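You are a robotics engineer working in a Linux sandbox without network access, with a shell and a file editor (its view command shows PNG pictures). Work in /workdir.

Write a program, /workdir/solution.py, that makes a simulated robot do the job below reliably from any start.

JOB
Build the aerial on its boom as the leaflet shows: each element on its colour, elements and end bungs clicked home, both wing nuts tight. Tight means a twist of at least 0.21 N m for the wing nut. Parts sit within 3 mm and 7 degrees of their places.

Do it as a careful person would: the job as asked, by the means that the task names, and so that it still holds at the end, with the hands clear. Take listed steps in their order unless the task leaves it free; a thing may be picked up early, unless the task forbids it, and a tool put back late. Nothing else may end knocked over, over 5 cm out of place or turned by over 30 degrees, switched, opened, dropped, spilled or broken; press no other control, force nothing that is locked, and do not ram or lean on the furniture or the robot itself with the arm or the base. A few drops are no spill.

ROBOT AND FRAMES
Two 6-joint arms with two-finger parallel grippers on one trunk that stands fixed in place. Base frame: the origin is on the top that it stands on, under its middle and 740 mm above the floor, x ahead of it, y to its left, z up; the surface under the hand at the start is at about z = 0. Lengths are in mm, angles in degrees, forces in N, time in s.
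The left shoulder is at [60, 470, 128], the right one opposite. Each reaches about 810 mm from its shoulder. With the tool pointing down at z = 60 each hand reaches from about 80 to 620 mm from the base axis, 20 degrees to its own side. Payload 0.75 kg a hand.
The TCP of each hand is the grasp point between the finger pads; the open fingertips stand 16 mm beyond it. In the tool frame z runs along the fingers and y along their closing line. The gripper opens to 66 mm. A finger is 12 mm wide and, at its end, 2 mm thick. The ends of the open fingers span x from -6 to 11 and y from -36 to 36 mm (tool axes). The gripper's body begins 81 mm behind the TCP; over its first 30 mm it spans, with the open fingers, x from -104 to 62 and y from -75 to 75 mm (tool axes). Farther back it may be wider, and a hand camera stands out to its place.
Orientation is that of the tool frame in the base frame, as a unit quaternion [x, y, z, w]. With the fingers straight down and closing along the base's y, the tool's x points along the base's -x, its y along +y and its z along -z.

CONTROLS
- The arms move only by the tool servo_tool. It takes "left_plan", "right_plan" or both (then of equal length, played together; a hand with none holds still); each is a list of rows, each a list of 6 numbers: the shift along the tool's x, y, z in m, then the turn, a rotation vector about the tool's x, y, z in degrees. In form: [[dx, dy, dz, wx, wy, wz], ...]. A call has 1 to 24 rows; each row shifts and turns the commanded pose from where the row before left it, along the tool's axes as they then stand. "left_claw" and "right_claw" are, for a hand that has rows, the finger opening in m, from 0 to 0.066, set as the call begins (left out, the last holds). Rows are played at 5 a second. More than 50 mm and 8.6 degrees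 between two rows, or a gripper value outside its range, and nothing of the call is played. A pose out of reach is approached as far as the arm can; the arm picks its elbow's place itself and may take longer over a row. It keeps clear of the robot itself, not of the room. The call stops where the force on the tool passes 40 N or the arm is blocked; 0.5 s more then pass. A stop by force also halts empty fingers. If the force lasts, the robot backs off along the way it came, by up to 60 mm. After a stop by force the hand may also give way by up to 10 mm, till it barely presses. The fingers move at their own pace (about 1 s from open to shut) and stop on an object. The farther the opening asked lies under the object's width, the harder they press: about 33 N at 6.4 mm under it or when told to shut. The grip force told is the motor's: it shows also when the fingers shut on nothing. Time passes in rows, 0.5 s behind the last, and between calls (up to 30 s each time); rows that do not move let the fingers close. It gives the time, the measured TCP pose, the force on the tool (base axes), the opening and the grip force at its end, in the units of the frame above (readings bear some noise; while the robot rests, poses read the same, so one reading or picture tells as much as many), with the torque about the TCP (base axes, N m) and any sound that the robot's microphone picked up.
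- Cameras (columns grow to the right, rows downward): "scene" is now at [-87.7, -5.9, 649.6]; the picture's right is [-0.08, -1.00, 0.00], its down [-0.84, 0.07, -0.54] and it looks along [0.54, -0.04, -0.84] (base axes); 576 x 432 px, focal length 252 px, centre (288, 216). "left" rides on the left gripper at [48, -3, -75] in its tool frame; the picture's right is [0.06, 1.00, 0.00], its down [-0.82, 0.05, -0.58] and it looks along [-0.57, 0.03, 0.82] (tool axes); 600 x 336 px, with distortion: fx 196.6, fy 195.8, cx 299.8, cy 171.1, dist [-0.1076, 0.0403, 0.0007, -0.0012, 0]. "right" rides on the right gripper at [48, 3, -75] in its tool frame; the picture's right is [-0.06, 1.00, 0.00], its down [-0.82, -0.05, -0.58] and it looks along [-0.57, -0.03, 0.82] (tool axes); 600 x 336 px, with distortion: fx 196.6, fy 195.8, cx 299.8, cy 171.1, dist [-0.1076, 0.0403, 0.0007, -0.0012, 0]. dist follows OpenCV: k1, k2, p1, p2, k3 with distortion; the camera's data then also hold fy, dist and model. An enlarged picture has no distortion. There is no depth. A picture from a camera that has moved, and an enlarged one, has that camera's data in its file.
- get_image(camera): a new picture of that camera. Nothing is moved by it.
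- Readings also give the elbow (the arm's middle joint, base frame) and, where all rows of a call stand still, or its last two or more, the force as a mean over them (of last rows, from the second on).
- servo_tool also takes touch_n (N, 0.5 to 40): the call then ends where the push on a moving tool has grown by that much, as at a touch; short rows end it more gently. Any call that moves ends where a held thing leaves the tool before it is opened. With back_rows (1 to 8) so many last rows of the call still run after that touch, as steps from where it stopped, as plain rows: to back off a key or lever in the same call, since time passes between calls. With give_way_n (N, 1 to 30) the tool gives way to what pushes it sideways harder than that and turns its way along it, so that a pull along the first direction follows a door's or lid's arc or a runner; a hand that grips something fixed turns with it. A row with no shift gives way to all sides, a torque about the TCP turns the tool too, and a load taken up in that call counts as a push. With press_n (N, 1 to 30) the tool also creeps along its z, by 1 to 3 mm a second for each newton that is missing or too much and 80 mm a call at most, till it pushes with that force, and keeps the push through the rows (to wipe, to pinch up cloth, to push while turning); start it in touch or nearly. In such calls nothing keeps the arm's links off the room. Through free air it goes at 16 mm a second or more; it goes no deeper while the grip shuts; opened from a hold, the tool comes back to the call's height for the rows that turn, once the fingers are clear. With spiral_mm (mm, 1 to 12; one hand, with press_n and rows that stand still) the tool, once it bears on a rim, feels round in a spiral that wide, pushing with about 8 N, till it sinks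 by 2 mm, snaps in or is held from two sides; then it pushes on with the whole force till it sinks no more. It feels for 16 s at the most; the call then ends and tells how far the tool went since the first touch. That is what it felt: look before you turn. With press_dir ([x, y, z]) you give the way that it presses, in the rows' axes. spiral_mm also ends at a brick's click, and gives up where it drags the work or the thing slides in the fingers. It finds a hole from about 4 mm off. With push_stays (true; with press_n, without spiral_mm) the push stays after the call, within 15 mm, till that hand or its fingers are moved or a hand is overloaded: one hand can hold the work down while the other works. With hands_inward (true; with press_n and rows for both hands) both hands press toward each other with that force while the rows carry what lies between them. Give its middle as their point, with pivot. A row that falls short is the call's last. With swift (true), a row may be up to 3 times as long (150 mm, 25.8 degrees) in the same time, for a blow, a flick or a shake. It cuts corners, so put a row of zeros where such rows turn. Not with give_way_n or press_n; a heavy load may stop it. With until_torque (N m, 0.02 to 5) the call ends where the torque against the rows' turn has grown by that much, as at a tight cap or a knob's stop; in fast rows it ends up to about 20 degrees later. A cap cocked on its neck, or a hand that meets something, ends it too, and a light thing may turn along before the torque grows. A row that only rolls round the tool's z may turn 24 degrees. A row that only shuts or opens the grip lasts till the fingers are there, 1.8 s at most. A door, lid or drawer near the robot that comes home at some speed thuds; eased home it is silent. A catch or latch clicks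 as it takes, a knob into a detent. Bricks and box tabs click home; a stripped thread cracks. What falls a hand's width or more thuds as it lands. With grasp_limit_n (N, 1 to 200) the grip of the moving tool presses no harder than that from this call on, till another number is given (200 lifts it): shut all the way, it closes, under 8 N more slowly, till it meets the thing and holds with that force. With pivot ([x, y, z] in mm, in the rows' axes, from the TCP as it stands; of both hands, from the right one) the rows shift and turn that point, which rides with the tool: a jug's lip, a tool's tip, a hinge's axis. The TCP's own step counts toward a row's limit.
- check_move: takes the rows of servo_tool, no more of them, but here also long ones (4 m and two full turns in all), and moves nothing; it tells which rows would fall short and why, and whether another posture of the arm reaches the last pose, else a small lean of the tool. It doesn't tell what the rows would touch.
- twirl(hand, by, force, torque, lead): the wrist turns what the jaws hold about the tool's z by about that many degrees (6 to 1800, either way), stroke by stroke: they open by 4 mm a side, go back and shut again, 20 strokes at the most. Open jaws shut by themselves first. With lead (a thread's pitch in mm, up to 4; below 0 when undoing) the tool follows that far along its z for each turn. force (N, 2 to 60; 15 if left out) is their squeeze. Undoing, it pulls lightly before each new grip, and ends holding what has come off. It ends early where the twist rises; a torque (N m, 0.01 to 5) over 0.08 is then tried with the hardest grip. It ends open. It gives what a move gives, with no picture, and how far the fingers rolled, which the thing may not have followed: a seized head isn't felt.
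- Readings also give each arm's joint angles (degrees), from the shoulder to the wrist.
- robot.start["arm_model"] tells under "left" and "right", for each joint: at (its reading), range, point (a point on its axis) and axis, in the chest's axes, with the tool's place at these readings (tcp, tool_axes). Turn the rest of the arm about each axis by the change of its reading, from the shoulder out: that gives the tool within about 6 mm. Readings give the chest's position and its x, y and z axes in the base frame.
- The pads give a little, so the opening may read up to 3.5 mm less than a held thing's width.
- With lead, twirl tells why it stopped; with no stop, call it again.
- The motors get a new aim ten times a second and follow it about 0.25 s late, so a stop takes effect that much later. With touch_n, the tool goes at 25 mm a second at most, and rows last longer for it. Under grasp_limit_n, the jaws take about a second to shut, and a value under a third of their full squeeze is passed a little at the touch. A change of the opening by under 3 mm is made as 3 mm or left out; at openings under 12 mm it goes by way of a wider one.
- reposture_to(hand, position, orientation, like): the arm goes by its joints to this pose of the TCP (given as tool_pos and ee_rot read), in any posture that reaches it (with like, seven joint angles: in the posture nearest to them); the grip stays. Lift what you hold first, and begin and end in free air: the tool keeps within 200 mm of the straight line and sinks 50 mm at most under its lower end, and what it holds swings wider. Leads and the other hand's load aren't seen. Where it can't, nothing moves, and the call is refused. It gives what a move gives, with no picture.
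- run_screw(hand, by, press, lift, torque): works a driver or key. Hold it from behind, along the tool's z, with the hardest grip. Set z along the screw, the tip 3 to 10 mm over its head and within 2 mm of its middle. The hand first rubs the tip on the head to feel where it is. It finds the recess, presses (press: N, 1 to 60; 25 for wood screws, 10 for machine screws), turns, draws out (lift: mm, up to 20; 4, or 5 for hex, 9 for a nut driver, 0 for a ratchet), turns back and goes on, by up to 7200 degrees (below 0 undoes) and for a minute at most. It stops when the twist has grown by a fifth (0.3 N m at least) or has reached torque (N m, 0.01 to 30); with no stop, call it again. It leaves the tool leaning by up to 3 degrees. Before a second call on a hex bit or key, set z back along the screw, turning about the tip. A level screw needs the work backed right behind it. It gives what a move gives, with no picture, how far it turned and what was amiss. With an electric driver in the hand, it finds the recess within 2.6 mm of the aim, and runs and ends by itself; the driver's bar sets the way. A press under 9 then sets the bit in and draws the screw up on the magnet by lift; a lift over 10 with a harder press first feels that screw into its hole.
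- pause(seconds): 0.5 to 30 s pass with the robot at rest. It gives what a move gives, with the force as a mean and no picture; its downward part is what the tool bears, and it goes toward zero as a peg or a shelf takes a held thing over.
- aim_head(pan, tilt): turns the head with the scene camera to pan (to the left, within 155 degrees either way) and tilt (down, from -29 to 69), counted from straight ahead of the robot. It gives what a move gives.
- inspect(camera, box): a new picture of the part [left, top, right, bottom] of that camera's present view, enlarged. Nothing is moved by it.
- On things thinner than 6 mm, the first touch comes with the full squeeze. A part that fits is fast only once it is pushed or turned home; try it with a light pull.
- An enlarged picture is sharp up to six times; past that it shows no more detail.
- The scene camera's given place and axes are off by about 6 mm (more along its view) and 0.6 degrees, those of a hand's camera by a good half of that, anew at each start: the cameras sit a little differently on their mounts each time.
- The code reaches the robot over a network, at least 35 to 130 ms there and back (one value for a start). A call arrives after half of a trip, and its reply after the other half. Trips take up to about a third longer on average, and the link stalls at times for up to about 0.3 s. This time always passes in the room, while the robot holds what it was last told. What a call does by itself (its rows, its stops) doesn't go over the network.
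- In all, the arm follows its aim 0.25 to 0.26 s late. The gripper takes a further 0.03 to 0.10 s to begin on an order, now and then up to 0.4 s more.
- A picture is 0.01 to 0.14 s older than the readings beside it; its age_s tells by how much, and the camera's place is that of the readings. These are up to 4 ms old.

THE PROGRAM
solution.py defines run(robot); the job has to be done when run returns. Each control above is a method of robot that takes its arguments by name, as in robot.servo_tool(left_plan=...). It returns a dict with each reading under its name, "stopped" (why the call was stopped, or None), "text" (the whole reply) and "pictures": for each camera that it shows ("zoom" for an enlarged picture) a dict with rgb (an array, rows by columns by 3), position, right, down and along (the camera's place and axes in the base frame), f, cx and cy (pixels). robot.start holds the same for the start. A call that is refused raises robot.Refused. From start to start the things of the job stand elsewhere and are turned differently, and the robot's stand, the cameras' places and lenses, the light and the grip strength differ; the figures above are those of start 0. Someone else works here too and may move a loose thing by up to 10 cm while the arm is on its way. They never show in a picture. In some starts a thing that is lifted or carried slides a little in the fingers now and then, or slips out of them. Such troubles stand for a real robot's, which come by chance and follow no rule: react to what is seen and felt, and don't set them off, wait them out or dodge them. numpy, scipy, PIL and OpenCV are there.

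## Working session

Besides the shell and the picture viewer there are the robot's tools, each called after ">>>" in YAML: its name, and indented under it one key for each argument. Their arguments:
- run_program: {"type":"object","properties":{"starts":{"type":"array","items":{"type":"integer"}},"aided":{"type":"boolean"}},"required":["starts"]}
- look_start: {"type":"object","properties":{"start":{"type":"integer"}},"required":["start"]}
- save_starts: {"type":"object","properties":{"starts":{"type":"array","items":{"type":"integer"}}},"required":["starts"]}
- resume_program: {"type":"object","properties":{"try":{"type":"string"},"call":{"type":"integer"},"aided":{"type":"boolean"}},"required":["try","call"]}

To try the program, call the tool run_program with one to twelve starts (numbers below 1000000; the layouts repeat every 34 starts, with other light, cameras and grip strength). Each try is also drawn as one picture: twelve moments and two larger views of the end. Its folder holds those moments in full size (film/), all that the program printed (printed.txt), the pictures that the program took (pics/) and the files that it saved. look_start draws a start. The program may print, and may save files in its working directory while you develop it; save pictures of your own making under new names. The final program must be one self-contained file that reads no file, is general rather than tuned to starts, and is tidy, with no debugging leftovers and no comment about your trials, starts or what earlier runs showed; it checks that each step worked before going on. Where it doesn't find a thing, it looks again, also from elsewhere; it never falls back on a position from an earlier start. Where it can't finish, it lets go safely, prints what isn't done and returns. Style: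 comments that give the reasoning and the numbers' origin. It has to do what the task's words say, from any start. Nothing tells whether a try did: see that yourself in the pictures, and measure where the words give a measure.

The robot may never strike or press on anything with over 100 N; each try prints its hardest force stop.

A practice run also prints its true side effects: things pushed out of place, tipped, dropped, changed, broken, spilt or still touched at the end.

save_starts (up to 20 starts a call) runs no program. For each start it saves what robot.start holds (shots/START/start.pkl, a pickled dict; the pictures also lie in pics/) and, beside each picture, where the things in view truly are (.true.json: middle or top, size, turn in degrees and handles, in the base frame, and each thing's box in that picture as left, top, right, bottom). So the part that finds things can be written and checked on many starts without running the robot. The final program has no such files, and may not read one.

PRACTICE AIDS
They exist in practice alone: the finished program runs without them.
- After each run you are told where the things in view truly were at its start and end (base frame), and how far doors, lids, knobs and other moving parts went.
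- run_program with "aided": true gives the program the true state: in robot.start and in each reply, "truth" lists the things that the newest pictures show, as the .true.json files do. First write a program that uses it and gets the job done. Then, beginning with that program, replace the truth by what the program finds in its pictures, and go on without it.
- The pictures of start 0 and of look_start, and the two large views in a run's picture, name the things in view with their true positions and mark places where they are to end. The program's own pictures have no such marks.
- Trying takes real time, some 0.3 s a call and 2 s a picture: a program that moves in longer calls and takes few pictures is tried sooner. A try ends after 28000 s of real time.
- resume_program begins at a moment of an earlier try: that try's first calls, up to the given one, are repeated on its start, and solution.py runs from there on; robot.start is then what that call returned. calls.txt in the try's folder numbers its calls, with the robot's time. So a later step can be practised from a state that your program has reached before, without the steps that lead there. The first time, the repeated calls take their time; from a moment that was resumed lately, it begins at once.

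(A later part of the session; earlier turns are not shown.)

>>> run_program:
  starts: [1]
  aided: true

```text
start 1: the program ran to its end; ended at 429 s after 195 calls; force stops 3, the hardest at 49 N; side effects: none; picture: runs/013_start1/film.png
truly, at the start (base frame, mm): loop dipole middle [275.0, 403.0, 9.0], turned 96.0 degrees; brass matching block middle [514.0, 45.0, 9.0], turned 49.0 degrees; orange rain cover middle [295.0, 19.0, 11.0], turned 17.0 degrees; three-rod reflector middle [376.0, 294.0, 42.0], turned 90.0 degrees; red element middle [320.0, -521.0, 9.0], turned -48.0 degrees; yellow element middle [463.0, -284.0, 9.0], turned 83.0 degrees; green element middle [431.0, -28.0, 9.0], turned 3.0 degrees; blue element middle [109.0, -229.0, 9.0], turned 14.0 degrees; white element middle [161.0, -27.0, 9.0], turned -113.0 degrees; wing nut middle [367.0, -382.0, 7.0], turned 75.0 degrees; wing nut middle [459.0, -346.0, 7.0], turned 144.0 degrees; black end bung middle [315.0, 187.0, 12.0], turned -113.0 degrees; black end bung middle [237.0, 70.0, 12.0], turned -109.0 degrees; aerial boom middle [378.0, -10.0, 56.0], turned -90.0 degrees; leaflet middle [676.0, -3.0, 133.0], turned -92.0 degrees
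truly, at the end (base frame, mm): loop dipole middle [275.0, 403.0, 9.0], turned 96.0 degrees; brass matching block middle [514.0, 45.0, 9.0], turned 49.0 degrees; orange rain cover middle [295.0, 19.0, 11.0], turned 17.0 degrees; three-rod reflector middle [376.0, 294.0, 42.0], turned 90.0 degrees; red element middle [318.0, -506.0, 12.0], turned 60.0 degrees; yellow element middle [463.0, -284.0, 9.0], turned 83.0 degrees; green element middle [431.0, -28.0, 9.0], turned 3.0 degrees; blue element middle [109.0, -229.0, 9.0], turned 14.0 degrees; white element middle [169.0, -21.0, 12.0], turned -61.0 degrees; wing nut middle [472.0, -380.0, 7.0], turned 0.0 degrees; black end bung middle [236.0, 217.0, 9.0], turned 177.0 degrees; black end bung middle [237.0, 70.0, 12.0], turned -109.0 degrees; aerial boom middle [378.0, -10.0, 56.0], turned -90.0 degrees
0.2, -0.1])] [True, True, True, True, True, True, True]
bung 1 left 10 move [128. 100.]
[v1]  spot bung 1 0.87 [-0.75  0.46  0.4  -0.26  0.38 -0.29]
[v2]  spot bung 1 0.85 [-0.04 -0.24  0.21  0.07 -0.04 -0.01]
  closed 15.9 17 [-0.41 -0.49  1.02 -0.15 -0.24 -0.02]
[v3]  grip bung 1 0.83 [ 0.29  0.06  1.01 -0.09 -0.17  0.21] 15.9
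TROUBLE bung 1 stopped in row 9 (left hand): the force on the tool passed its limit at 40 N (the readings are from after the stop); the commanded pose is now the measured one
red element right 11 move [ 320. -500.]
[v4]  spot red element 0.61 [-0.73 -1.65  1.9  -1.21  0.1   0.46]
[v5]  spot red element 0.75 [ 0.    0.34  0.43 -0.23 -0.52 -0.09]
  closed 21.4 22 [ 0.08  0.16  0.96 -0.1  -0.25  0.1 ]
[v6]  grip red element 0.7 [-0.45  0.04  0.23 -0.43  0.65 -0.02] 21.4
[v7]  grip red element 0.63 [ 0.14 -0.   -0.2  -0.17  0.83  0.03] 21.4
[v8]  spot red element 0.62 [-2.99 -5.62  0.93 -0.37  0.52 -1.16]
red element right 0 mount mount
nut 2 right 12 move [ 470. -371.]
[v9]  spot nut 2 0.72 [-0.45 -0.18  1.49  0.33 -0.34  0.55]
[v10]  spot nut 2 0.7 [-0.19 -0.69  0.31 -0.01  0.25  0.11]
  closed 31.5 33 [-0.89  0.84  0.75  0.11  0.17 -0.12]
[v11]  grip nut 2 0.7 [ 0.47 -0.12  1.05  0.12 -0.28 -0.52] 31.5
[v12]  grip nut 2 0.7 [-0.1  -0.03  0.24  0.04  0.32  0.02] 31.5
[v13]  spot nut 2 0.38 [ 1.05 -1.27 -0.67 -1.11 -0.02  4.54]
nut 2 right 10 move [320. -50.]
[v14]  spot nut 2 0.39 [ 0.9   0.12  0.97  0.39  0.21 -4.87]
[v15]  spot nut 2 0.34 [ 0.81  0.07  0.35  0.53  0.64 -5.45]
TROUBLE nut 2 the nut 2 is not where it was
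white element left 12 move [160. -14.]
[v16]  spot white element 0.59 [-0.34 -0.16  2.38 -0.67 -0.75  0.15]
[v17]  spot white element 0.58 [-0.28 -0.07  1.09  0.31  0.9   0.23]
  closed 21.4 22 [ 0.26  0.   -0.3   0.09 -0.03 -0.13]
[v18]  grip white element 0.52 [ 0.77  0.02 -0.78 -0.16 -1.   -0.07] 21.4
[v19]  grip white element 0.48 [ 0.01  0.01  0.12  0.03  0.31 -0.1 ] 21.4
[v20]  spot white element 0.2 [-1.13  3.71  2.35  0.2   0.33  0.31]
white element right 10 move [170. -20.]
[v21]  spot white element 0.58 [ 2.85  2.56  3.68  0.17  0.14 -2.95]
[v22]  spot white element 0.6 [-0.76  0.68 -0.48 -0.04  0.62  0.73]
  closed 21.4 22 [ 0.34  1.11  0.81  0.36 -0.16  0.05]
[v23]  grip white element 0.45 [ 0.5   0.24  0.79 -0.54 -0.26  0.43] 21.4
[v24]  grip white element 0.4 [ 0.16 -0.    0.04  0.06  0.44 -0.22] 21.4
[v25]  spot white element 0.39 [-1.55 -0.57  3.2  -0.09  0.06  0.08]
white element right 0 mount mount
```

```bash
cd /workdir; ls; wc -l src/*.py exp/*.py tools/*
```

```text
__pycache__
exp
pics
runs
shots
solution.py
src
start0
tools
    9 src/00_head.py
   54 src/10_frames.py
  111 src/20_shape.py
  194 src/30_parts.py
  180 src/40_view.py
  196 src/50_arm.py
  168 src/60_plan.py
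  221 src/70_bench.py
   11 exp/dbg.py
   26 exp/e1.py
    5 exp/e10.py
   25 exp/e2.py
   36 exp/e3.py
   25 exp/e4.py
   21 exp/e5.py
   12 exp/e6.py
   15 exp/e7.py
   36 exp/e8.py
   31 exp/e9.py
   15 exp/kin.py
   41 exp/lib0.py
   37 exp/m1.py
   69 exp/m2.py
   30 exp/m3.py
   23 exp/m4.py
   39 exp/m5.py
   66 exp/m6.py
    9 exp/m7.py
   23 exp/p1.py
   25 exp/truth.py
    3 tools/build.sh
   46 tools/dev.py
   13 tools/sheet.py
 1815 total
```

```bash
cd /workdir; cat src/00_head.py src/10_frames.py src/20_shape.py src/30_parts.py
```

```text
import collections
import functools
import itertools

import cv2
import numpy as np
from scipy.spatial import ConvexHull, cKDTree
from scipy.spatial.transform import Rotation


# ---------------------------------------------------------------------------------------------
# Frames: 4 x 4 matrices, in mm and degrees
# ---------------------------------------------------------------------------------------------

def shift(x=0.0, y=0.0, z=0.0):
    frame = np.eye(4)
    frame[:3, 3] = x, y, z
    return frame


def turn(x=0.0, y=0.0, z=0.0):
    """The frame turned by the rotation vector (x, y, z)."""
    frame = np.eye(4)
    frame[:3, :3] = cv2.Rodrigues(np.radians([x, y, z], dtype=float))[0]
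    return frame


def inv(frame):
    back = np.eye(4)
    back[:3, :3] = frame[:3, :3].T
    back[:3, 3] = -frame[:3, :3].T @ frame[:3, 3]
    return back


def carry(frame, points):
    return np.asarray(points, float) @ frame[:3, :3].T + frame[:3, 3]


def gap(frame, goal):
    """Shift and rotation vector, in base axes, that take one frame to another."""
    rotation = Rotation.from_matrix(goal[:3, :3] @ frame[:3, :3].T)
    return np.r_[goal[:3, 3] - frame[:3, 3], rotation.as_rotvec(degrees=True)]


def nudge(frame, step):
    """The frame moved by a gap: turned about its own origin, then shifted."""
    moved = turn(*step[3:]) @ frame
    moved[:3, 3] = frame[:3, 3] + step[:3]
    return moved


def apart(frame, goal):
    """Distance and angle between two frames."""
    step = gap(frame, goal)
    return np.linalg.norm(step[:3]), np.linalg.norm(step[3:])


def raised(frame, height):
    return shift(z=height) @ frame


DOWN = turn(y=180)                  # fingers straight down, closing along the base's y


# ---------------------------------------------------------------------------------------------
# Shapes: unions of convex solids, for drawing edges and for finding collisions
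# ---------------------------------------------------------------------------------------------

def box(xs, ys, zs, rounding=0.0):
    """Corners of a box, each side given as (from, to) or as a width about zero."""
    spans = [np.sort(s) if np.ndim(s) else np.array([-s / 2, s / 2]) for s in (xs, ys, zs)]
    corners = np.array(list(itertools.product(*spans)), float)
    if not rounding:
        return corners
    fan = np.array([d for d in itertools.product(range(3), repeat=3) if max(d) == 2], float)
    fan = fan[(fan == 0).any(1)]
    fan = np.unique(fan / np.linalg.norm(fan, axis=1)[:, None], axis=0)
    out = np.sign(corners - corners.mean(0))
    return np.vstack([c + rounding * s * (fan - 1) for c, s in zip(corners, out)])


def ring(centre, axis, radius, count=16):
    axis = np.asarray(axis, float) / np.linalg.norm(axis)
    u = np.cross(axis, np.eye(3)[np.argmin(abs(axis))])
    u /= np.linalg.norm(u)
    angle = np.linspace(0, 2 * np.pi, count, endpoint=False)[:, None]
    return np.asarray(centre) + radius * (np.cos(angle) * u + np.sin(angle) * np.cross(axis, u))


def rod(start, end, radius, count=16):
    axis = np.subtract(end, start)
    return np.vstack([ring(start, axis, radius, count), ring(end, axis, radius, count)])


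def plate(outline, axis, span):
    """An outline in the two other axes, drawn out along `axis`."""
    return np.vstack([np.insert(np.array(outline, float), axis, s, axis=1) for s in span])


class Shape:
    """Solids are (corner points, paint); marks are closed outlines drawn on a face."""

    def __init__(self, solids, marks=()):
        self.solids = [np.asarray(points, float) for points, _ in solids]
        self.paints = [paint for _, paint in solids]
        ends, normals, planes, glossy, first = [], [], [], [], 0
        for points, paint in zip(self.solids, self.paints):
            hull = ConvexHull(points)
            planes.append(np.unique(hull.equations.round(5), axis=0))
            for face, (corners, others) in enumerate(zip(hull.simplices, hull.neighbors)):
                for k, other in enumerate(others):
                    pair = hull.equations[[face, other], :3]
                    if face < other and pair[0] @ pair[1] < 0.9999:
                        ends.append(first + np.delete(corners, k))
                        normals.append(pair)
                        glossy.append(paint == "rod")
            first += len(points)
        self.solid_edges = len(ends)
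        for outline, normal in marks:
            count = len(outline)
            ends += [first + np.array([k, (k + 1) % count]) for k in range(count)]
            normals += [[normal, normal]] * count
            first += count
        self.corners = np.vstack(self.solids + [outline for outline, _ in marks])
        self.ends, self.normals = np.array(ends), np.array(normals, float)
        # Facets that meet at under 32 degrees stand for a curved face and show no edge.
        self.sharp = (self.normals[:, 0] * self.normals[:, 1]).sum(1) < 0.85
        self.sharp[self.solid_edges:] = True
        self.glossy = np.r_[glossy, np.zeros(len(ends) - len(glossy), bool)]
        self.planes = np.vstack(planes)
        self.starts = np.cumsum([0] + [len(p) for p in planes[:-1]])
        self.low, self.high = self.corners.min(0), self.corners.max(0)
        self.middle = (self.low + self.high) / 2
        self.radius = np.linalg.norm(self.high - self.middle)

    def hides(self, points, eye, margin=-0.15):
        """Which points (own frame) lie behind the shape, grown by `margin`, seen from `eye`."""
        here = points @ self.planes[:, :3].T + self.planes[:, 3] - margin
        there = self.planes[:, :3] @ eye + self.planes[:, 3] - margin
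        with np.errstate(divide="ignore", invalid="ignore"):
            crossing = here / (here - there)
        enter = np.where(here > 0, np.where(there > 0, 2.0, crossing), 0.0)
        leave = np.where((here <= 0) & (there > 0), crossing, 1.0)
        return (np.maximum.reduceat(enter, self.starts, 1)
                < np.minimum.reduceat(leave, self.starts, 1)).any(1)

    def distance(self, points):
        """A lower bound of each point's distance from the shape; below zero inside."""
        above = points @ self.planes[:, :3].T + self.planes[:, 3]
        return np.maximum.reduceat(above, self.starts, 1).min(1)

    def cloud(self, spacing):
        """Points over the whole surface, about `spacing` apart."""
        points = []
        for solid in self.solids:
            for a, b, c in solid[ConvexHull(solid).simplices]:
                count = int(np.linalg.norm([b - a, c - b, a - c], axis=1).max() / spacing) + 2
                u, v = np.array(np.triu_indices(count + 1))[..., None] / count
                points.append(a + v * (b - a) + u * (c - b))
        points = np.vstack(points)
        return points[np.unique((points / spacing).round(), axis=0, return_index=True)[1]]

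    def edge_points(self, eye, spacing):
        """Points along the outlines and creases that face `eye`: (edge number, share of it)."""
        a, b = self.corners[self.ends].transpose(1, 0, 2)
        facing = np.einsum("ijk,ik->ij", self.normals, eye - a) > 0
        shown = np.flatnonzero((facing[:, 0] != facing[:, 1]) | (facing[:, 0] & self.sharp))
        sight = (a[shown] + b[shown]) / 2 - eye
        length = np.linalg.norm(np.cross(b[shown] - a[shown], sight), axis=1)
        reach = np.r_[0, np.cumsum(length / np.linalg.norm(sight, axis=1))]
        along = np.arange(spacing / 2, reach[-1], spacing)
        k = np.searchsorted(reach, along) - 1
        return shown[k], (along - reach[k]) / (reach[k + 1] - reach[k])



# ---------------------------------------------------------------------------------------------
# The parts, measured from close pictures. Each has its origin under its hole (or its middle),
# z up and x along the boom, as it sits when the aerial is built.
# ---------------------------------------------------------------------------------------------

SIDES = (1, -1)
UP = (0, 0, 1)
ELEMENT_LENGTHS = {"red": 176, "yellow": 164, "green": 152, "blue": 140, "white": 128}

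# The boom's origin is on the table under its middle; x points to the white band.
BOOM_END, BOOM_TOP, BOOM_AXIS = 240.0, 45.0, 37.5
BANDS = {colour: -1.2 + 47.3 * k for k, colour in enumerate(ELEMENT_LENGTHS)}
LONG_STUD, SHORT_STUD = (-69.6, 83.0), (-182.7, 59.5)         # x, and the height of the tip


def element_shape(colour):
    half = ELEMENT_LENGTHS[colour] / 2
    solids = [(box(18, 22, (13.5, 24), 1.0), colour), (box(18, 22, (9, 13.5), 0.3), colour),
              (rod((0, 8 - half, 18.6), (0, half - 8, 18.6), 3), "rod")]
    for s in SIDES:
        leg = [(s * 11, 0), (s * 11, 9), (s * 8, 9), (s * 8, 2), (s * 9.5, 0)]
        solids += [(plate(leg, 0, (-9, 9)), colour),
                   (rod((0, s * (half - 8), 18.6), (0, s * half, 18.6), 3.2), colour)]
    return Shape(solids, [(ring((0, 0, 9), UP, 3.1), (0, 0, -1))])


def nut_shape():
    wing = np.array([(6, 2.45), (12, 5), (16.5, 13.1), (14.5, 18.1), (9.4, 17.6), (4.8, 9)])
    solids = [(rod((0, 0, 0), (0, 0, 9.1), 6.8, 24), "steel")]
    solids += [(plate(wing * (s, 1), 1, (-1.7, 1.7)), "steel") for s in SIDES]
    return Shape(solids, [(ring((0, 0, 0), UP, 3.9), (0, 0, -1))])


def bung_shape():
    """Unlike the others, this has its origin under its head, with the spigot along z."""
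    spigot = np.vstack([box(9.7, 9.7, (14, 22.2)), box(7.8, 7.8, (24.1, 24.2))[1::2]])
    return Shape([(box(17, 17, (0, 14), 1.5), "black"), (spigot, "black")])


def drilled_shape(width, height, paint):
    return Shape([(box(width, width, (0, height)), paint)], [(ring((0, 0, height), UP, 3.3), UP)])


def dipole_shape():
    solids = [(box(44, 44, (9, 13.5), 0.5), "black")]
    bend = np.radians(np.linspace(0, 180, 7))
    for s in SIDES:
        rib = (s * 14.2, s * 15.7)
        solids += [(box(44, (s * 8.3, s * 10.3), (0, 9)), "black"),
                   (box(24, rib, (13.5, 18)), "black"), (box(rib, 24, (13.5, 18)), "black"),
                   (rod((s * 14.1, -97.5, 10.4), (s * 14.1, 97.5, 10.4), 3), "rod")]
        arc = np.c_[14.1 * np.cos(bend), s * (97.5 + 14.1 * np.sin(bend)), np.full(7, 10.4)]
        solids += [(rod(a, b, 3, 12), "rod") for a, b in zip(arc, arc[1:])]
    return Shape(solids, [(ring((0, 0, 13.5), UP, 3.3), UP)])


def reflector_shape():
    solids = [(box((-18, 50), 22, (7, 11.3)), "black"),
              (box((36.5, 46.5), 22, (11.3, 84), 1.0), "black")]
    solids += [(box((-18, 50), (s * 8, s * 11), (0, 7)), "black") for s in SIDES]
    for z in (22, 50, 78):
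        solids.append((rod((41.5, -118, z), (41.5, 118, z), 3), "rod"))
        solids += [(rod((41.5, s * 118, z), (41.5, s * 125, z), 3.2), "black") for s in SIDES]
    return Shape(solids, [(ring((0, 0, 11.3), UP, 3.3), UP)])


def boom_shape():
    solids = [(box(2 * BOOM_END, 15, (30, BOOM_TOP), 0.4), "steel")]
    solids += [(rod((x, 0, BOOM_TOP), (x, 0, tip), 2.5), "steel")
               for x, tip in (LONG_STUD, SHORT_STUD)]
    for colour, x in BANDS.items():
        peg = np.vstack([rod((x, 0, BOOM_TOP), (x, 0, 47), 2.1), ring((x, 0, 49.4), UP, 1.3)])
        solids += [(box((x - 11.7, x + 11.7), 15.2, (29.9, 45.1)), colour), (peg, "steel")]
    mouth = 5.4 * np.array([(-1, -1), (1, -1), (1, 1), (-1, 1)]) + (0, BOOM_AXIS)
    return Shape(solids, [(plate(mouth, 0, (s * BOOM_END,)), (s, 0, 0)) for s in SIDES])


def cradle_shape():
    solids = [(box(450, 23.5, (0, 9.5), 1.0), "wood")]
    for s in SIDES:
        solids.append((box((s * 208, s * 224), 60, (0, 30), 1.0), "wood"))
        solids += [(box((s * 208, s * 224), (k * 9, k * 18), (30, 41.8)), "wood") for k in SIDES]
    return Shape(solids)


def finger_solids(opening):
    """In the tool's frame: wedges whose tips, 10 mm wide, stand 16.5 mm beyond the TCP."""
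    def section(side, z, xs, ys):
        return [(x, side * (opening / 2 + y), z) for x in xs for y in ys]
    return [(section(s, 16.5, (-2.6, 7.3), (0.1, 2)) + section(s, -53.4, (-27, 21), (6.9, 33.8)),
             "black") for s in SIDES]


@functools.cache
def hand_shape(opening):
    """The whole gripper, for keeping clear. All but the fingers has 4 mm added, as a small error
    of tilt counts for more back there."""
    root = [(-34, -58), (-27, -42), (29, -42), (36, -58), (26, -81), (-26, -81)]
    housing = [(-36, -108), (-83, -84), (-104, -94), (-110, -122), (-72, -146), (-36, -139)]
    camera = [(34, -80), (55, -68), (69, -84), (55, -103), (34, -98)]
    body = [plate(root, 1, (s * (opening / 2 + 3), s * (opening / 2 + 36))) for s in SIDES]
    body += [box((-40, 37), 158, (-132, -77)), plate(housing, 1, (-28, 28)),
             plate(camera, 1, (-20, 20)), box((-44, 58), 90, (-240, -128))]
    return Shape(finger_solids(opening) + [(points, "black") for points in body])


def leaflet_shape():
    """A folded card that stands on the table, its front toward -x."""
    return Shape([(plate([(-96, 0), (96, 0), (0, 265)], 1, (-210, 210)), "white")])


# A hold is the tool's pose in the part's frame, and the width that the fingers close on.
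# `use` is "mount" for the hold that fits the part, "move" for one that turns it over or hands
# it on, and "free" for one that only gets it out of a tight place.
Hold = collections.namedtuple("Hold", "tool width use")
FINGERTIPS = (2.3, 0, 16.5)         # the middle between their ends, in the tool's frame
X, Y, Z = np.eye(3)


def holds(tips, closing, approach, width, use="move", leans=()):
    """Both ways round of a hold whose fingertips end at `tips`. Leant about the closing line,
    it also reaches parts that lie far out or under something."""
    approach = approach / np.linalg.norm(approach)
    for across, lean in itertools.product((closing, -closing), (0, *leans)):
        tool = shift(*tips)
        tool[:3, :3] = np.column_stack([np.cross(across, approach), across, approach])
        tool = tool @ turn(*lean * Y * (across @ closing)) @ inv(shift(*FINGERTIPS))
        yield Hold(tool, width, "free" if lean else use)


class Kind:
    """What parts of one sort share. `folds` is how many turns about z look alike, and `rests`
    are the turns that put each stable face down."""

    def __init__(self, shape, folds=1, rests=((0, 0, 0),), hold_lists=(), spacing=3.0):
        self.shape, self.cloud = shape, shape.cloud(spacing)
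        self.alike = [turn(z=360 * k / folds) for k in range(folds)]
        self.holds = list(itertools.chain(*hold_lists))
        self.rests = []
        for rest in (turn(*angles) @ shift(*-shape.middle) for angles in rests):
            self.rests.append(raised(rest, -carry(rest, shape.corners)[:, 2].min()))


# A part is turned over by a slanted hold: taken with the hand leaning 45 degrees one way, it is
# put down with the hand leaning 45 degrees the other. Fingertips end 2 mm or more off the table.
LEANS = (18, -18, 32, -32)


def element_kind(colour):
    hold_lists = [holds((0, 0, 12), X, -Z, 18, "mount", LEANS),
                  holds((2.5, 0, 2), Y, -X - Z, 22), holds((-5, 0, 5.5), Y, -X, 22, leans=LEANS),
                  holds((-2, 0, 8), Y, Z - X, 22)]
    for along in (34, -34, 52, -52):
        hold_lists += [holds((-6, along, 18.6), Z, -X, 6, "free", (20, -20)),
                       holds((0, along, 11), X, -Z, 6, "free")]
    return Kind(element_shape(colour), 2, [(0, 0, 0), (0, -90, 0), (180, 0, 0)], hold_lists)


def nut_kind():
    return Kind(nut_shape(), 2, [(0, 0, 0), (90, 0, 0)],
                [holds((0, 0, 6), X, -Z, 33, "mount", LEANS), holds((0, -2, 10), X, -Y - Z, 33),
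                 holds((0, -4, 13), X, -Y, 33, leans=LEANS)])


def bung_kind():
    return Kind(bung_shape(), 4, [(0, 0, 0), (90, 0, 0)],
                [holds((0, -5, 7), X, -Y, 17, "mount", LEANS), holds((0, -2, 5.5), X, -Y - Z, 17),
                 holds((0, 0, 3.5), X, -Z, 17, leans=LEANS)])


def drilled_kind(width, height, paint):
    return Kind(drilled_shape(width, height, paint), 4, [(0, 0, 0)],
                [holds((0, 0, 6), X, -Z, width, "mount", LEANS)])


def dipole_kind():
    return Kind(dipole_shape(), 2, hold_lists=[holds((0, 0, 4), Y, -Z, 44, "mount", (18, -18)),
                                               holds((0, 0, 5), X, -Z, 44, "free", LEANS)])


def reflector_kind():
    return Kind(reflector_shape(), hold_lists=[holds((41.5, 0, 62), X, -Z, 10, "mount", LEANS)])


class Thing:
    def __init__(self, name, kind, pose=None):
        self.name, self.kind, self.shape, self.pose = name, kind, kind.shape, pose
        self.mounted = False

    @property
    def middle(self):
        return carry(self.pose, self.shape.middle)
```

```bash
cd /workdir; cat src/40_view.py src/50_arm.py
```

```text
# ---------------------------------------------------------------------------------------------
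# Seeing: a shape's pose is found by laying its edges on the edges in a picture
# ---------------------------------------------------------------------------------------------

class View:
    """An enlarged picture (these have no distortion) with its camera."""

    def __init__(self, picture, blockers=()):
        self.rgb = np.asarray(picture["rgb"])
        self.size = np.array(self.rgb.shape[1::-1])
        self.focal = np.array([picture["f"], picture.get("fy", picture["f"])])
        self.centre = np.array([picture["cx"], picture["cy"]]) - 0.5    # in array indices
        axes = np.column_stack([picture[k] for k in ("right", "down", "along")])
        self.frame = shift(*picture["position"])
        self.frame[:3, :3] = Rotation.from_matrix(axes).as_matrix()
        self.blockers = list(blockers)          # (shape, pose, margin) of what may be in the way
        self.slopes = {}

    @property
    def eye(self):
        return self.frame[:3, 3]

    def project(self, points):
        local = (np.asarray(points, float) - self.eye) @ self.frame[:3, :3]
        return self.centre + self.focal * local[..., :2] / np.maximum(local[..., 2:], 1e-3)

    def on_plane(self, pixels, height):
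        flat = (np.asarray(pixels, float) - self.centre) / self.focal
        rays = np.concatenate([flat, np.ones_like(flat[..., :1])], -1) @ self.frame[:3, :3].T
        return self.eye + rays * (height - self.eye[2]) / np.minimum(rays[..., 2:], -1e-3)

    def scale(self, point):
        """Pixels to the mm at a point."""
        return self.focal[0] / max((point - self.eye) @ self.frame[:3, 2], 10.0)

    def shows(self, points, border=3):
        pixels = self.project(points)
        seen = ((pixels > border) & (pixels < self.size - 1 - border)).all(1)
        for shape, pose, margin in self.blockers:
            back = inv(pose)
            seen[seen] = ~shape.hides(carry(back, points[seen]), carry(back, self.eye), margin)
        return seen

    def slope(self, blur):
        """Gradients along the columns and rows: three of colour, and one of brownness.

        Those of colour are taken over the local brightness, so edges on black parts count too."""
        if blur not in self.slopes:
            image = cv2.GaussianBlur(self.rgb.astype(np.float32), (0, 0), blur)
            grey = cv2.transform(image, np.full((1, 3), 1 / 3))
            level = cv2.GaussianBlur(grey, (0, 0), 3 * blur) + 25
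            # Shadows change the grey level alone, so the two colour differences weigh more.
            mixed = cv2.transform(image, np.array([[.33, .33, .33], [1.2, -1.2, 0], [.7, .7, -1.4]]))
            layers = cv2.merge([mixed, (image[..., 0] - image[..., 2]) / (grey + 25)])
            gain = cv2.merge([1 / level] * 3 + [np.ones_like(level)])
            self.slopes[blur] = [cv2.Sobel(layers, cv2.CV_32F, *d, scale=blur / 8) * gain
                                 for d in ((1, 0), (0, 1))]
        return self.slopes[blur]


class Outline:
    """The points of a shape's edges that a view should show, with their normals in the picture."""

    def __init__(self, view, shape, pose, spacing=4.0, limit=600):
        eye = carry(inv(pose), view.eye)
        nearest = carry(pose, np.clip(eye, shape.low, shape.high))
        edge, share = shape.edge_points(eye, spacing * np.linalg.norm(nearest - view.eye)
                                        / view.focal[0])
        a, b = shape.corners[shape.ends[edge]].transpose(1, 0, 2)
        points = a + share[:, None] * (b - a)
        keep = np.flatnonzero(view.shows(carry(pose, points)))
        keep = keep[::len(keep) // (2 * limit) + 1]
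        keep = keep[~shape.hides(points[keep], eye)]
        self.view, self.edge, self.share, self.points = view, edge[keep], share[keep], points[keep]
        self.glossy = shape.glossy[self.edge]
        self.pixels = view.project(carry(pose, self.points))
        run = (b - a)[keep] / np.linalg.norm((b - a)[keep], axis=1)[:, None]
        tangent = view.project(carry(pose, self.points + 0.1 * run)) - self.pixels
        self.normals = tangent[:, ::-1] * [1, -1] / (np.linalg.norm(tangent, axis=1)[:, None] + 1e-9)

    def __len__(self):
        return len(self.points)

    def contrast(self, pixels, blur):
        """How strong an edge runs the way of each point's own, at a row of pixels for each point.

        Also how far to trust it: a rod's highlights look like edges, but its true outline is
        told from them by the change from brown to grey."""
        u, v = (np.ascontiguousarray(pixels[..., k], np.float32) for k in (0, 1))
        du, dv = (cv2.remap(g, u, v, cv2.INTER_LINEAR) for g in self.view.slope(blur))
        nu, nv = (self.normals[:, k, None, None].astype(np.float32) for k in (0, 1))
        across, along = du * nu + dv * nv, du * nv - dv * nu
        across, along, brown = (np.sqrt(np.einsum("ijk,ijk->ij", g, g))
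                                for g in (across[..., :3], along[..., :3], across[..., 3:]))
        trust = np.where(self.glossy[:, None], 0.15 + 0.85 * edge_weight(1.5 * brown), 1.0)
        return np.maximum(across - 1.5 * along, 0), trust

    def edges_near(self, reach, blur):
        """For each point the four strongest edges on its normal: their offsets and weights."""
        steps = np.arange(-reach - 1, reach + 2)
        line = self.pixels[:, None] + steps[:, None] * self.normals[:, None]
        profile, trust = self.contrast(line, blur)
        left, middle, right = profile[:, :-2], profile[:, 1:-1], profile[:, 2:]
        peaks = np.where((middle >= left) & (middle > right), middle, 0)
        offsets = steps[1:-1] + 0.5 * (left - right) / np.minimum(left - 2 * middle + right, -1e-6)
        weights = edge_weight(peaks) * trust[:, 1:-1]
        best = np.argsort(-weights, 1)[:, :4]
        return (np.take_along_axis(offsets, best, 1).clip(-reach, reach),
                np.take_along_axis(weights, best, 1))


def edge_weight(contrast):
    """0 for the grain of a picture (under 0.01), near 1 for any real border (over 0.06)."""
    return contrast ** 2 / (contrast ** 2 + 0.03 ** 2)


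# `support` is the share of the shape's visible edges that the pictures bear out; `weight` is what
# the pictures alone tell of the pose of its middle, as an inverse covariance.
Fit = collections.namedtuple("Fit", "pose support weight")


def refine(views, shape, pose, prior, spread, reaches=(10, 5, 3)):
    """Least squares on the edges, held to `prior` by `spread`: six deviations or a covariance."""
    pivot = shift(*shape.middle)
    stiffness = np.linalg.inv(spread if np.ndim(spread) == 2 else np.diag(np.square(spread)))
    support = 0.0
    for reach in reaches:
        lines = [o for o in (Outline(v, shape, pose) for v in views) if len(o)]
        if sum(map(len, lines)) < 12:
            return Fit(pose, 0.0, np.zeros((6, 6)))
        found = [o.edges_near(reach, 1.0 if reach < 8 else 1.5) for o in lines]
        for width in np.geomspace(reach / 2, max(reach / 5, 0.7), 5):
            middle = pose @ pivot
            normal, pull = stiffness.copy(), stiffness @ gap(middle, prior @ pivot)
            votes = []
            for o, (offsets, weights) in zip(lines, found):
                points = carry(pose, o.points)
                moved = ((o.view.project(points) - o.pixels) * o.normals).sum(1)
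                misses = offsets - moved[:, None]
                fits = weights * np.exp(-0.5 * (misses / width) ** 2)
                pick = np.arange(len(o)), fits.argmax(1)
                local = (points - o.view.eye) @ o.view.frame[:3, :3]
                sideways = o.normals * o.view.focal / local[:, 2:]
                inward = -(sideways * local[:, :2]).sum(1) / local[:, 2]
                by_shift = np.column_stack([sideways, inward]) @ o.view.frame[:3, :3].T
                rates = np.hstack([by_shift, np.radians(np.cross(points - middle[:3, 3], by_shift))])
                # Neighbouring points err together: about ten of them count as one measurement.
                weighed = rates.T * fits[pick] / (10 * width ** 2)
                normal += weighed @ rates
                pull += weighed @ misses[pick]
                votes.append((weights * np.exp(-0.5 * (misses / 1.2) ** 2)).max(1))
            pose = nudge(middle, np.linalg.solve(normal, pull)) @ inv(pivot)
            support = np.concatenate(votes).mean()
    return Fit(pose, support, normal - stiffness)


def slide(view, shape, pose, reach):
    """Moves a pose across the view, by up to `reach` mm, to where its edges fit best."""
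    outline = Outline(view, shape, pose, limit=150)
    if len(outline) < 8:
        return pose, 0.0
    middle = carry(pose, shape.middle)
    scale = view.scale(middle)
    stride = max(2.0, reach * scale / 22)
    line = np.arange(-np.ceil(reach * scale / stride), np.ceil(reach * scale / stride) + 1) * stride
    steps = np.stack(np.meshgrid(line, line), -1).reshape(-1, 2)
    blur = 1.5 if stride < 3 else 2.5 if stride < 6 else 4.0
    contrast, trust = outline.contrast(outline.pixels[:, None] + steps, blur)
    score = (edge_weight(contrast / 2) * trust).mean(0)
    return shift(*view.frame[:3, :2] @ steps[score.argmax()] / scale) @ pose, score.max()


def locate(views, shape, guesses, reach, spread, keep=3):
    """The best fit from any of the guessed poses, each up to `reach` mm off."""
    slid = sorted((slide(views[0], shape, g, reach) for g in guesses), key=lambda s: -s[1])
    reaches = (16, 8, 4, 3) if views[0].scale(guesses[0][:3, 3]) > 3 else (5, 3, 2)
    return max((refine(views, shape, pose, pose, spread, reaches) for pose, _ in slid[:keep]),
               key=lambda fit: fit.support)



# ---------------------------------------------------------------------------------------------
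# An arm: its kinematics, its camera, and moves that allow for the friction in its joints
# ---------------------------------------------------------------------------------------------

# Links from robot.start["arm_model"]; the upper arm is cranked by 59.55 mm at the elbow.
UPPER_ARM, FOREARM, WRIST_TO_TCP = np.array([59.55, 0, 300]), 300.0, 199.7
# Its joint ranges, less a few degrees for corrections. The elbow stays 10 degrees from straight
# and the wrist's pitch 15 degrees from its singularity.
JOINT_LOW = np.array([-170, -99, 21, -170, 15, -171])
JOINT_HIGH = np.array([170, 66, 170, 170, 121, 171])
# A joint trails its aim by about this much before it moves, in degrees. It is set a little under
# what was measured: too little only costs another step, too much would make the joint hunt.
DEAD_BAND = np.array([0.1, 0.7, 0.25, 0.1, 0.13, 0.12])
STILL = [0.0] * 6


def forward(joints):
    """The tool's pose in the shoulder's frame."""
    return (turn(z=joints[0]) @ turn(y=joints[1]) @ shift(*UPPER_ARM) @ turn(y=joints[2])
            @ shift(z=FOREARM) @ turn(z=joints[3]) @ turn(y=joints[4]) @ turn(z=joints[5])
            @ shift(z=WRIST_TO_TCP))


def backward(poses):
    """Joint angles, elbow up, for one such pose or an array of them; NaN out of reach."""
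    x, y, z = np.moveaxis(poses[..., :3, 3] - WRIST_TO_TCP * poses[..., :3, 2], -1, 0)
    upper, crank = np.linalg.norm(UPPER_ARM), np.arctan2(UPPER_ARM[0], UPPER_ARM[2])
    cosine = (x * x + y * y + z * z - upper ** 2 - FOREARM ** 2) / (2 * upper * FOREARM)
    bend = np.arccos(np.where(abs(cosine) < 1, cosine, np.nan))
    swing = np.arctan2(y, x)
    lean = (np.arctan2(np.hypot(x, y), z)
            - np.arctan2(FOREARM * np.sin(bend), upper + FOREARM * np.cos(bend)))
    # The tool's axes as the forearm sees them give the wrist's three angles.
    ahead, left, up = np.moveaxis(poses[..., :3, :3], -2, 0)
    c, s, cp, sp = (f(a)[..., None] for a in (swing, lean + bend) for f in (np.cos, np.sin))
    ahead, left = c * ahead + s * left, c * left - s * ahead
    ahead, up = cp * ahead - sp * up, sp * ahead + cp * up
    return np.degrees(np.stack([swing, lean - crank, bend + crank,
                                np.arctan2(left[..., 2], ahead[..., 2]),
                                np.arccos(np.clip(up[..., 2], -1, 1)),
                                np.arctan2(up[..., 1], -up[..., 0])], -1))


def leeway(joints):
    """Degrees left to the nearest joint limit; negative for a pose that can't be taken."""
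    return np.nan_to_num(np.minimum(joints - JOINT_LOW, JOINT_HIGH - joints).min(-1), nan=-1.0)


def row_between(start, end):
    step = gap(np.eye(4), inv(start) @ end)
    return [float(v) for v in np.r_[step[:3] / 1000, step[3:]]]


class Trouble(Exception):
    """A step did not go as planned."""


class Arm:
    """`pose` is where the tool truly is: the readings, corrected by 18 calibrated `errors`
    (the joints' zeros, the shoulder's frame and the tool's frame)."""

    def __init__(self, robot, side):
        self.robot, self.side = robot, side
        self.sign = 1 if side == "left" else -1
        self.shoulder = shift(60, 470 * self.sign, 128.1)
        self.errors = np.zeros(18)
        self.held = None                            # the part in the fingers
        self.grip = None                            # and its pose in the tool's frame
        # The camera's place is reported for its nominal mount. Unlike the tool's position it
        # carries no bias, which is how that bias is found.
        self.bias = np.zeros(3)
        self.note(robot.start)
        camera = View(robot.start["pictures"][side]).frame
        self.nominal = inv(self.read) @ camera
        self.nominal[:3, 3] = 48.0, -2.9 * self.sign, -74.7
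        self.bias = (self.read @ self.nominal - camera)[:3, 3]
        self.mount = self.nominal
        self.note(robot.start)

    def note(self, reply):
        self.reply = reply
        self.read = shift(*reply[self.side + "_tool_pos"] - self.bias)
        self.read[:3, :3] = Rotation.from_quat(reply[self.side + "_ee_rot"]).as_matrix()
        self.joints = backward(inv(self.shoulder) @ self.read)
        self.opening = reply[self.side + "_gripper_width"]
        return reply

    def pose_at(self, joints, errors=None):
        errors = self.errors if errors is None else errors
        return (nudge(self.shoulder, errors[6:12]) @ forward(joints + errors[:6])
                @ nudge(np.eye(4), errors[12:]))

    def joints_for(self, poses):
        return backward(inv(nudge(self.shoulder, self.errors[6:12])) @ poses
                        @ inv(nudge(np.eye(4), self.errors[12:]))) - self.errors[:6]

    @property
    def pose(self):
        return self.pose_at(self.joints)

    def play(self, rows, opening=None, **options):
        """Plays any number of rows; gives why it was stopped, or None."""
        if opening is not None:
            options[self.side + "_claw"] = float(np.clip(opening, 0, 66)) / 1000
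        for k in range(0, len(rows), 24):
            options[self.side + "_plan"] = rows[k:k + 24]
            if self.note(self.robot.servo_tool(**options))["stopped"]:
                return self.reply["stopped"]
        return None

    def follow(self, path, **options):
        """Runs through joint angles, each aim set ahead of its joint by the dead band.

        The last row takes that lead away again, or the arm would creep on while it rests."""
        joints, lead, aims = self.joints, np.zeros(6), [self.joints]
        for onward in path:
            lead = np.clip(lead + (onward - joints) / 0.15, -1, 1)
            joints = onward
            aims.append(joints + lead * DEAD_BAND)
        poses = [forward(aim) for aim in aims + [aims[-1], aims[-1], joints]]
        return self.play([row_between(a, b) for a, b in zip(poses, poses[1:])], **options)

    def line(self, start, goal, stride=24.0):
        """Joint angles along a straight line. With the leads a row stays under the 50 mm and
        8.6 degrees that are allowed."""
        step, (distance, angle) = gap(start, goal), apart(start, goal)
        count = int(max(distance / stride, angle / 5)) + 1
        return [self.joints_for(nudge(start, step * (k + 1) / count)) for k in range(count)]

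    @staticmethod
    def sweep(start, goal):
        """Joint angles that change evenly, which keeps the wrist within its range."""
        fine = [forward(joints) for joints in np.linspace(start, goal, 13)]
        steps = np.array([apart(a, b) for a, b in zip(fine, fine[1:])])
        return list(np.linspace(start, goal, int(12 * (steps / (26, 5.5)).max()) + 2)[1:])

    def run_path(self, path, **options):
        if not np.isfinite(path).all() or leeway(np.array(path)).min() < -4:
            raise Trouble("out of reach")
        stopped = self.follow(path, **options)
        if stopped:
            raise Trouble(stopped)

    def move(self, goal, stride=24.0, **options):
        self.run_path(self.line(self.pose, goal, stride), **options)

    def settle(self, goal, across=0.6, height=1.2):
        """Each correction scatters by about 0.7 mm, so it is repeated till one lands close."""
        for attempt in range(10):
            miss, slack = gap(self.pose, goal), 1 + attempt / 10
            if (np.hypot(*miss[:2]) < across * slack and abs(miss[2]) < height * slack
                    and np.linalg.norm(miss[3:]) < across * slack + 0.2):
                return
            self.move(goal, 8.0)

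    def open_to(self, opening, **options):
        self.play([STILL] * 7, opening, **options)      # the fingers need up to 1.4 s

    def picture(self, box):
        """An enlarged picture, with its camera put where it truly is."""
        box = [int(round(edge)) for edge in box]
        view = View(self.robot.inspect(camera=self.side, box=box)["pictures"]["zoom"])
        view.joints = backward(inv(self.shoulder) @ view.frame @ inv(self.nominal))
        view.tool = self.pose_at(view.joints)
        view.frame = view.tool @ self.mount
        return view

    def picture_of(self, points):
        """The closest picture that takes in these points."""
        lens = self.robot.start["pictures"][self.side]
        local = carry(inv(self.pose @ self.mount), points)
        local = local[local[:, 2] > 20]
        flat = local[:, :2] / local[:, 2:]
        squares = np.minimum((flat ** 2).sum(1, keepdims=True), 2.0)
        flat = flat * (1 + lens["dist"][0] * squares + lens["dist"][1] * squares ** 2)
        size = np.array(lens["rgb"].shape[1::-1])
        pixels = np.clip(flat * lens["f"] + (lens["cx"], lens["cy"]), 0, size)
        half = size / 2 * np.clip((np.ptp(pixels, axis=0) / size).max(), 1 / 5, 3 / 4)
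        centre = np.clip((pixels.min(0) + pixels.max(0)) / 2, half, size - half)
        return self.picture(np.r_[centre - half, centre + half])

    def calibrate_mount(self):
        """The fingers show where the camera sits: it may be 8 mm off, mostly along its view."""
        steps = []
        for opening in (40, 66):
            self.open_to(opening)
            view, fingers = self.picture((150, 84, 450, 252)), Shape(finger_solids(self.opening))
            view.frame = self.nominal
            guesses = [slide(view, fingers, shift(*depth * view.frame[:3, 2]), 8)[0]
                       for depth in (-5, 0, 5)]
            fit = max((refine([view], fingers, guess, np.eye(4), (4, 4, 4, .3, .3, .3),
                              (16, 8, 4, 3)) for guess in guesses), key=lambda fit: fit.support)
            steps.append(gap(np.eye(4), fit.pose))
        self.mount = inv(nudge(np.eye(4), np.mean(steps, 0))) @ self.nominal
```

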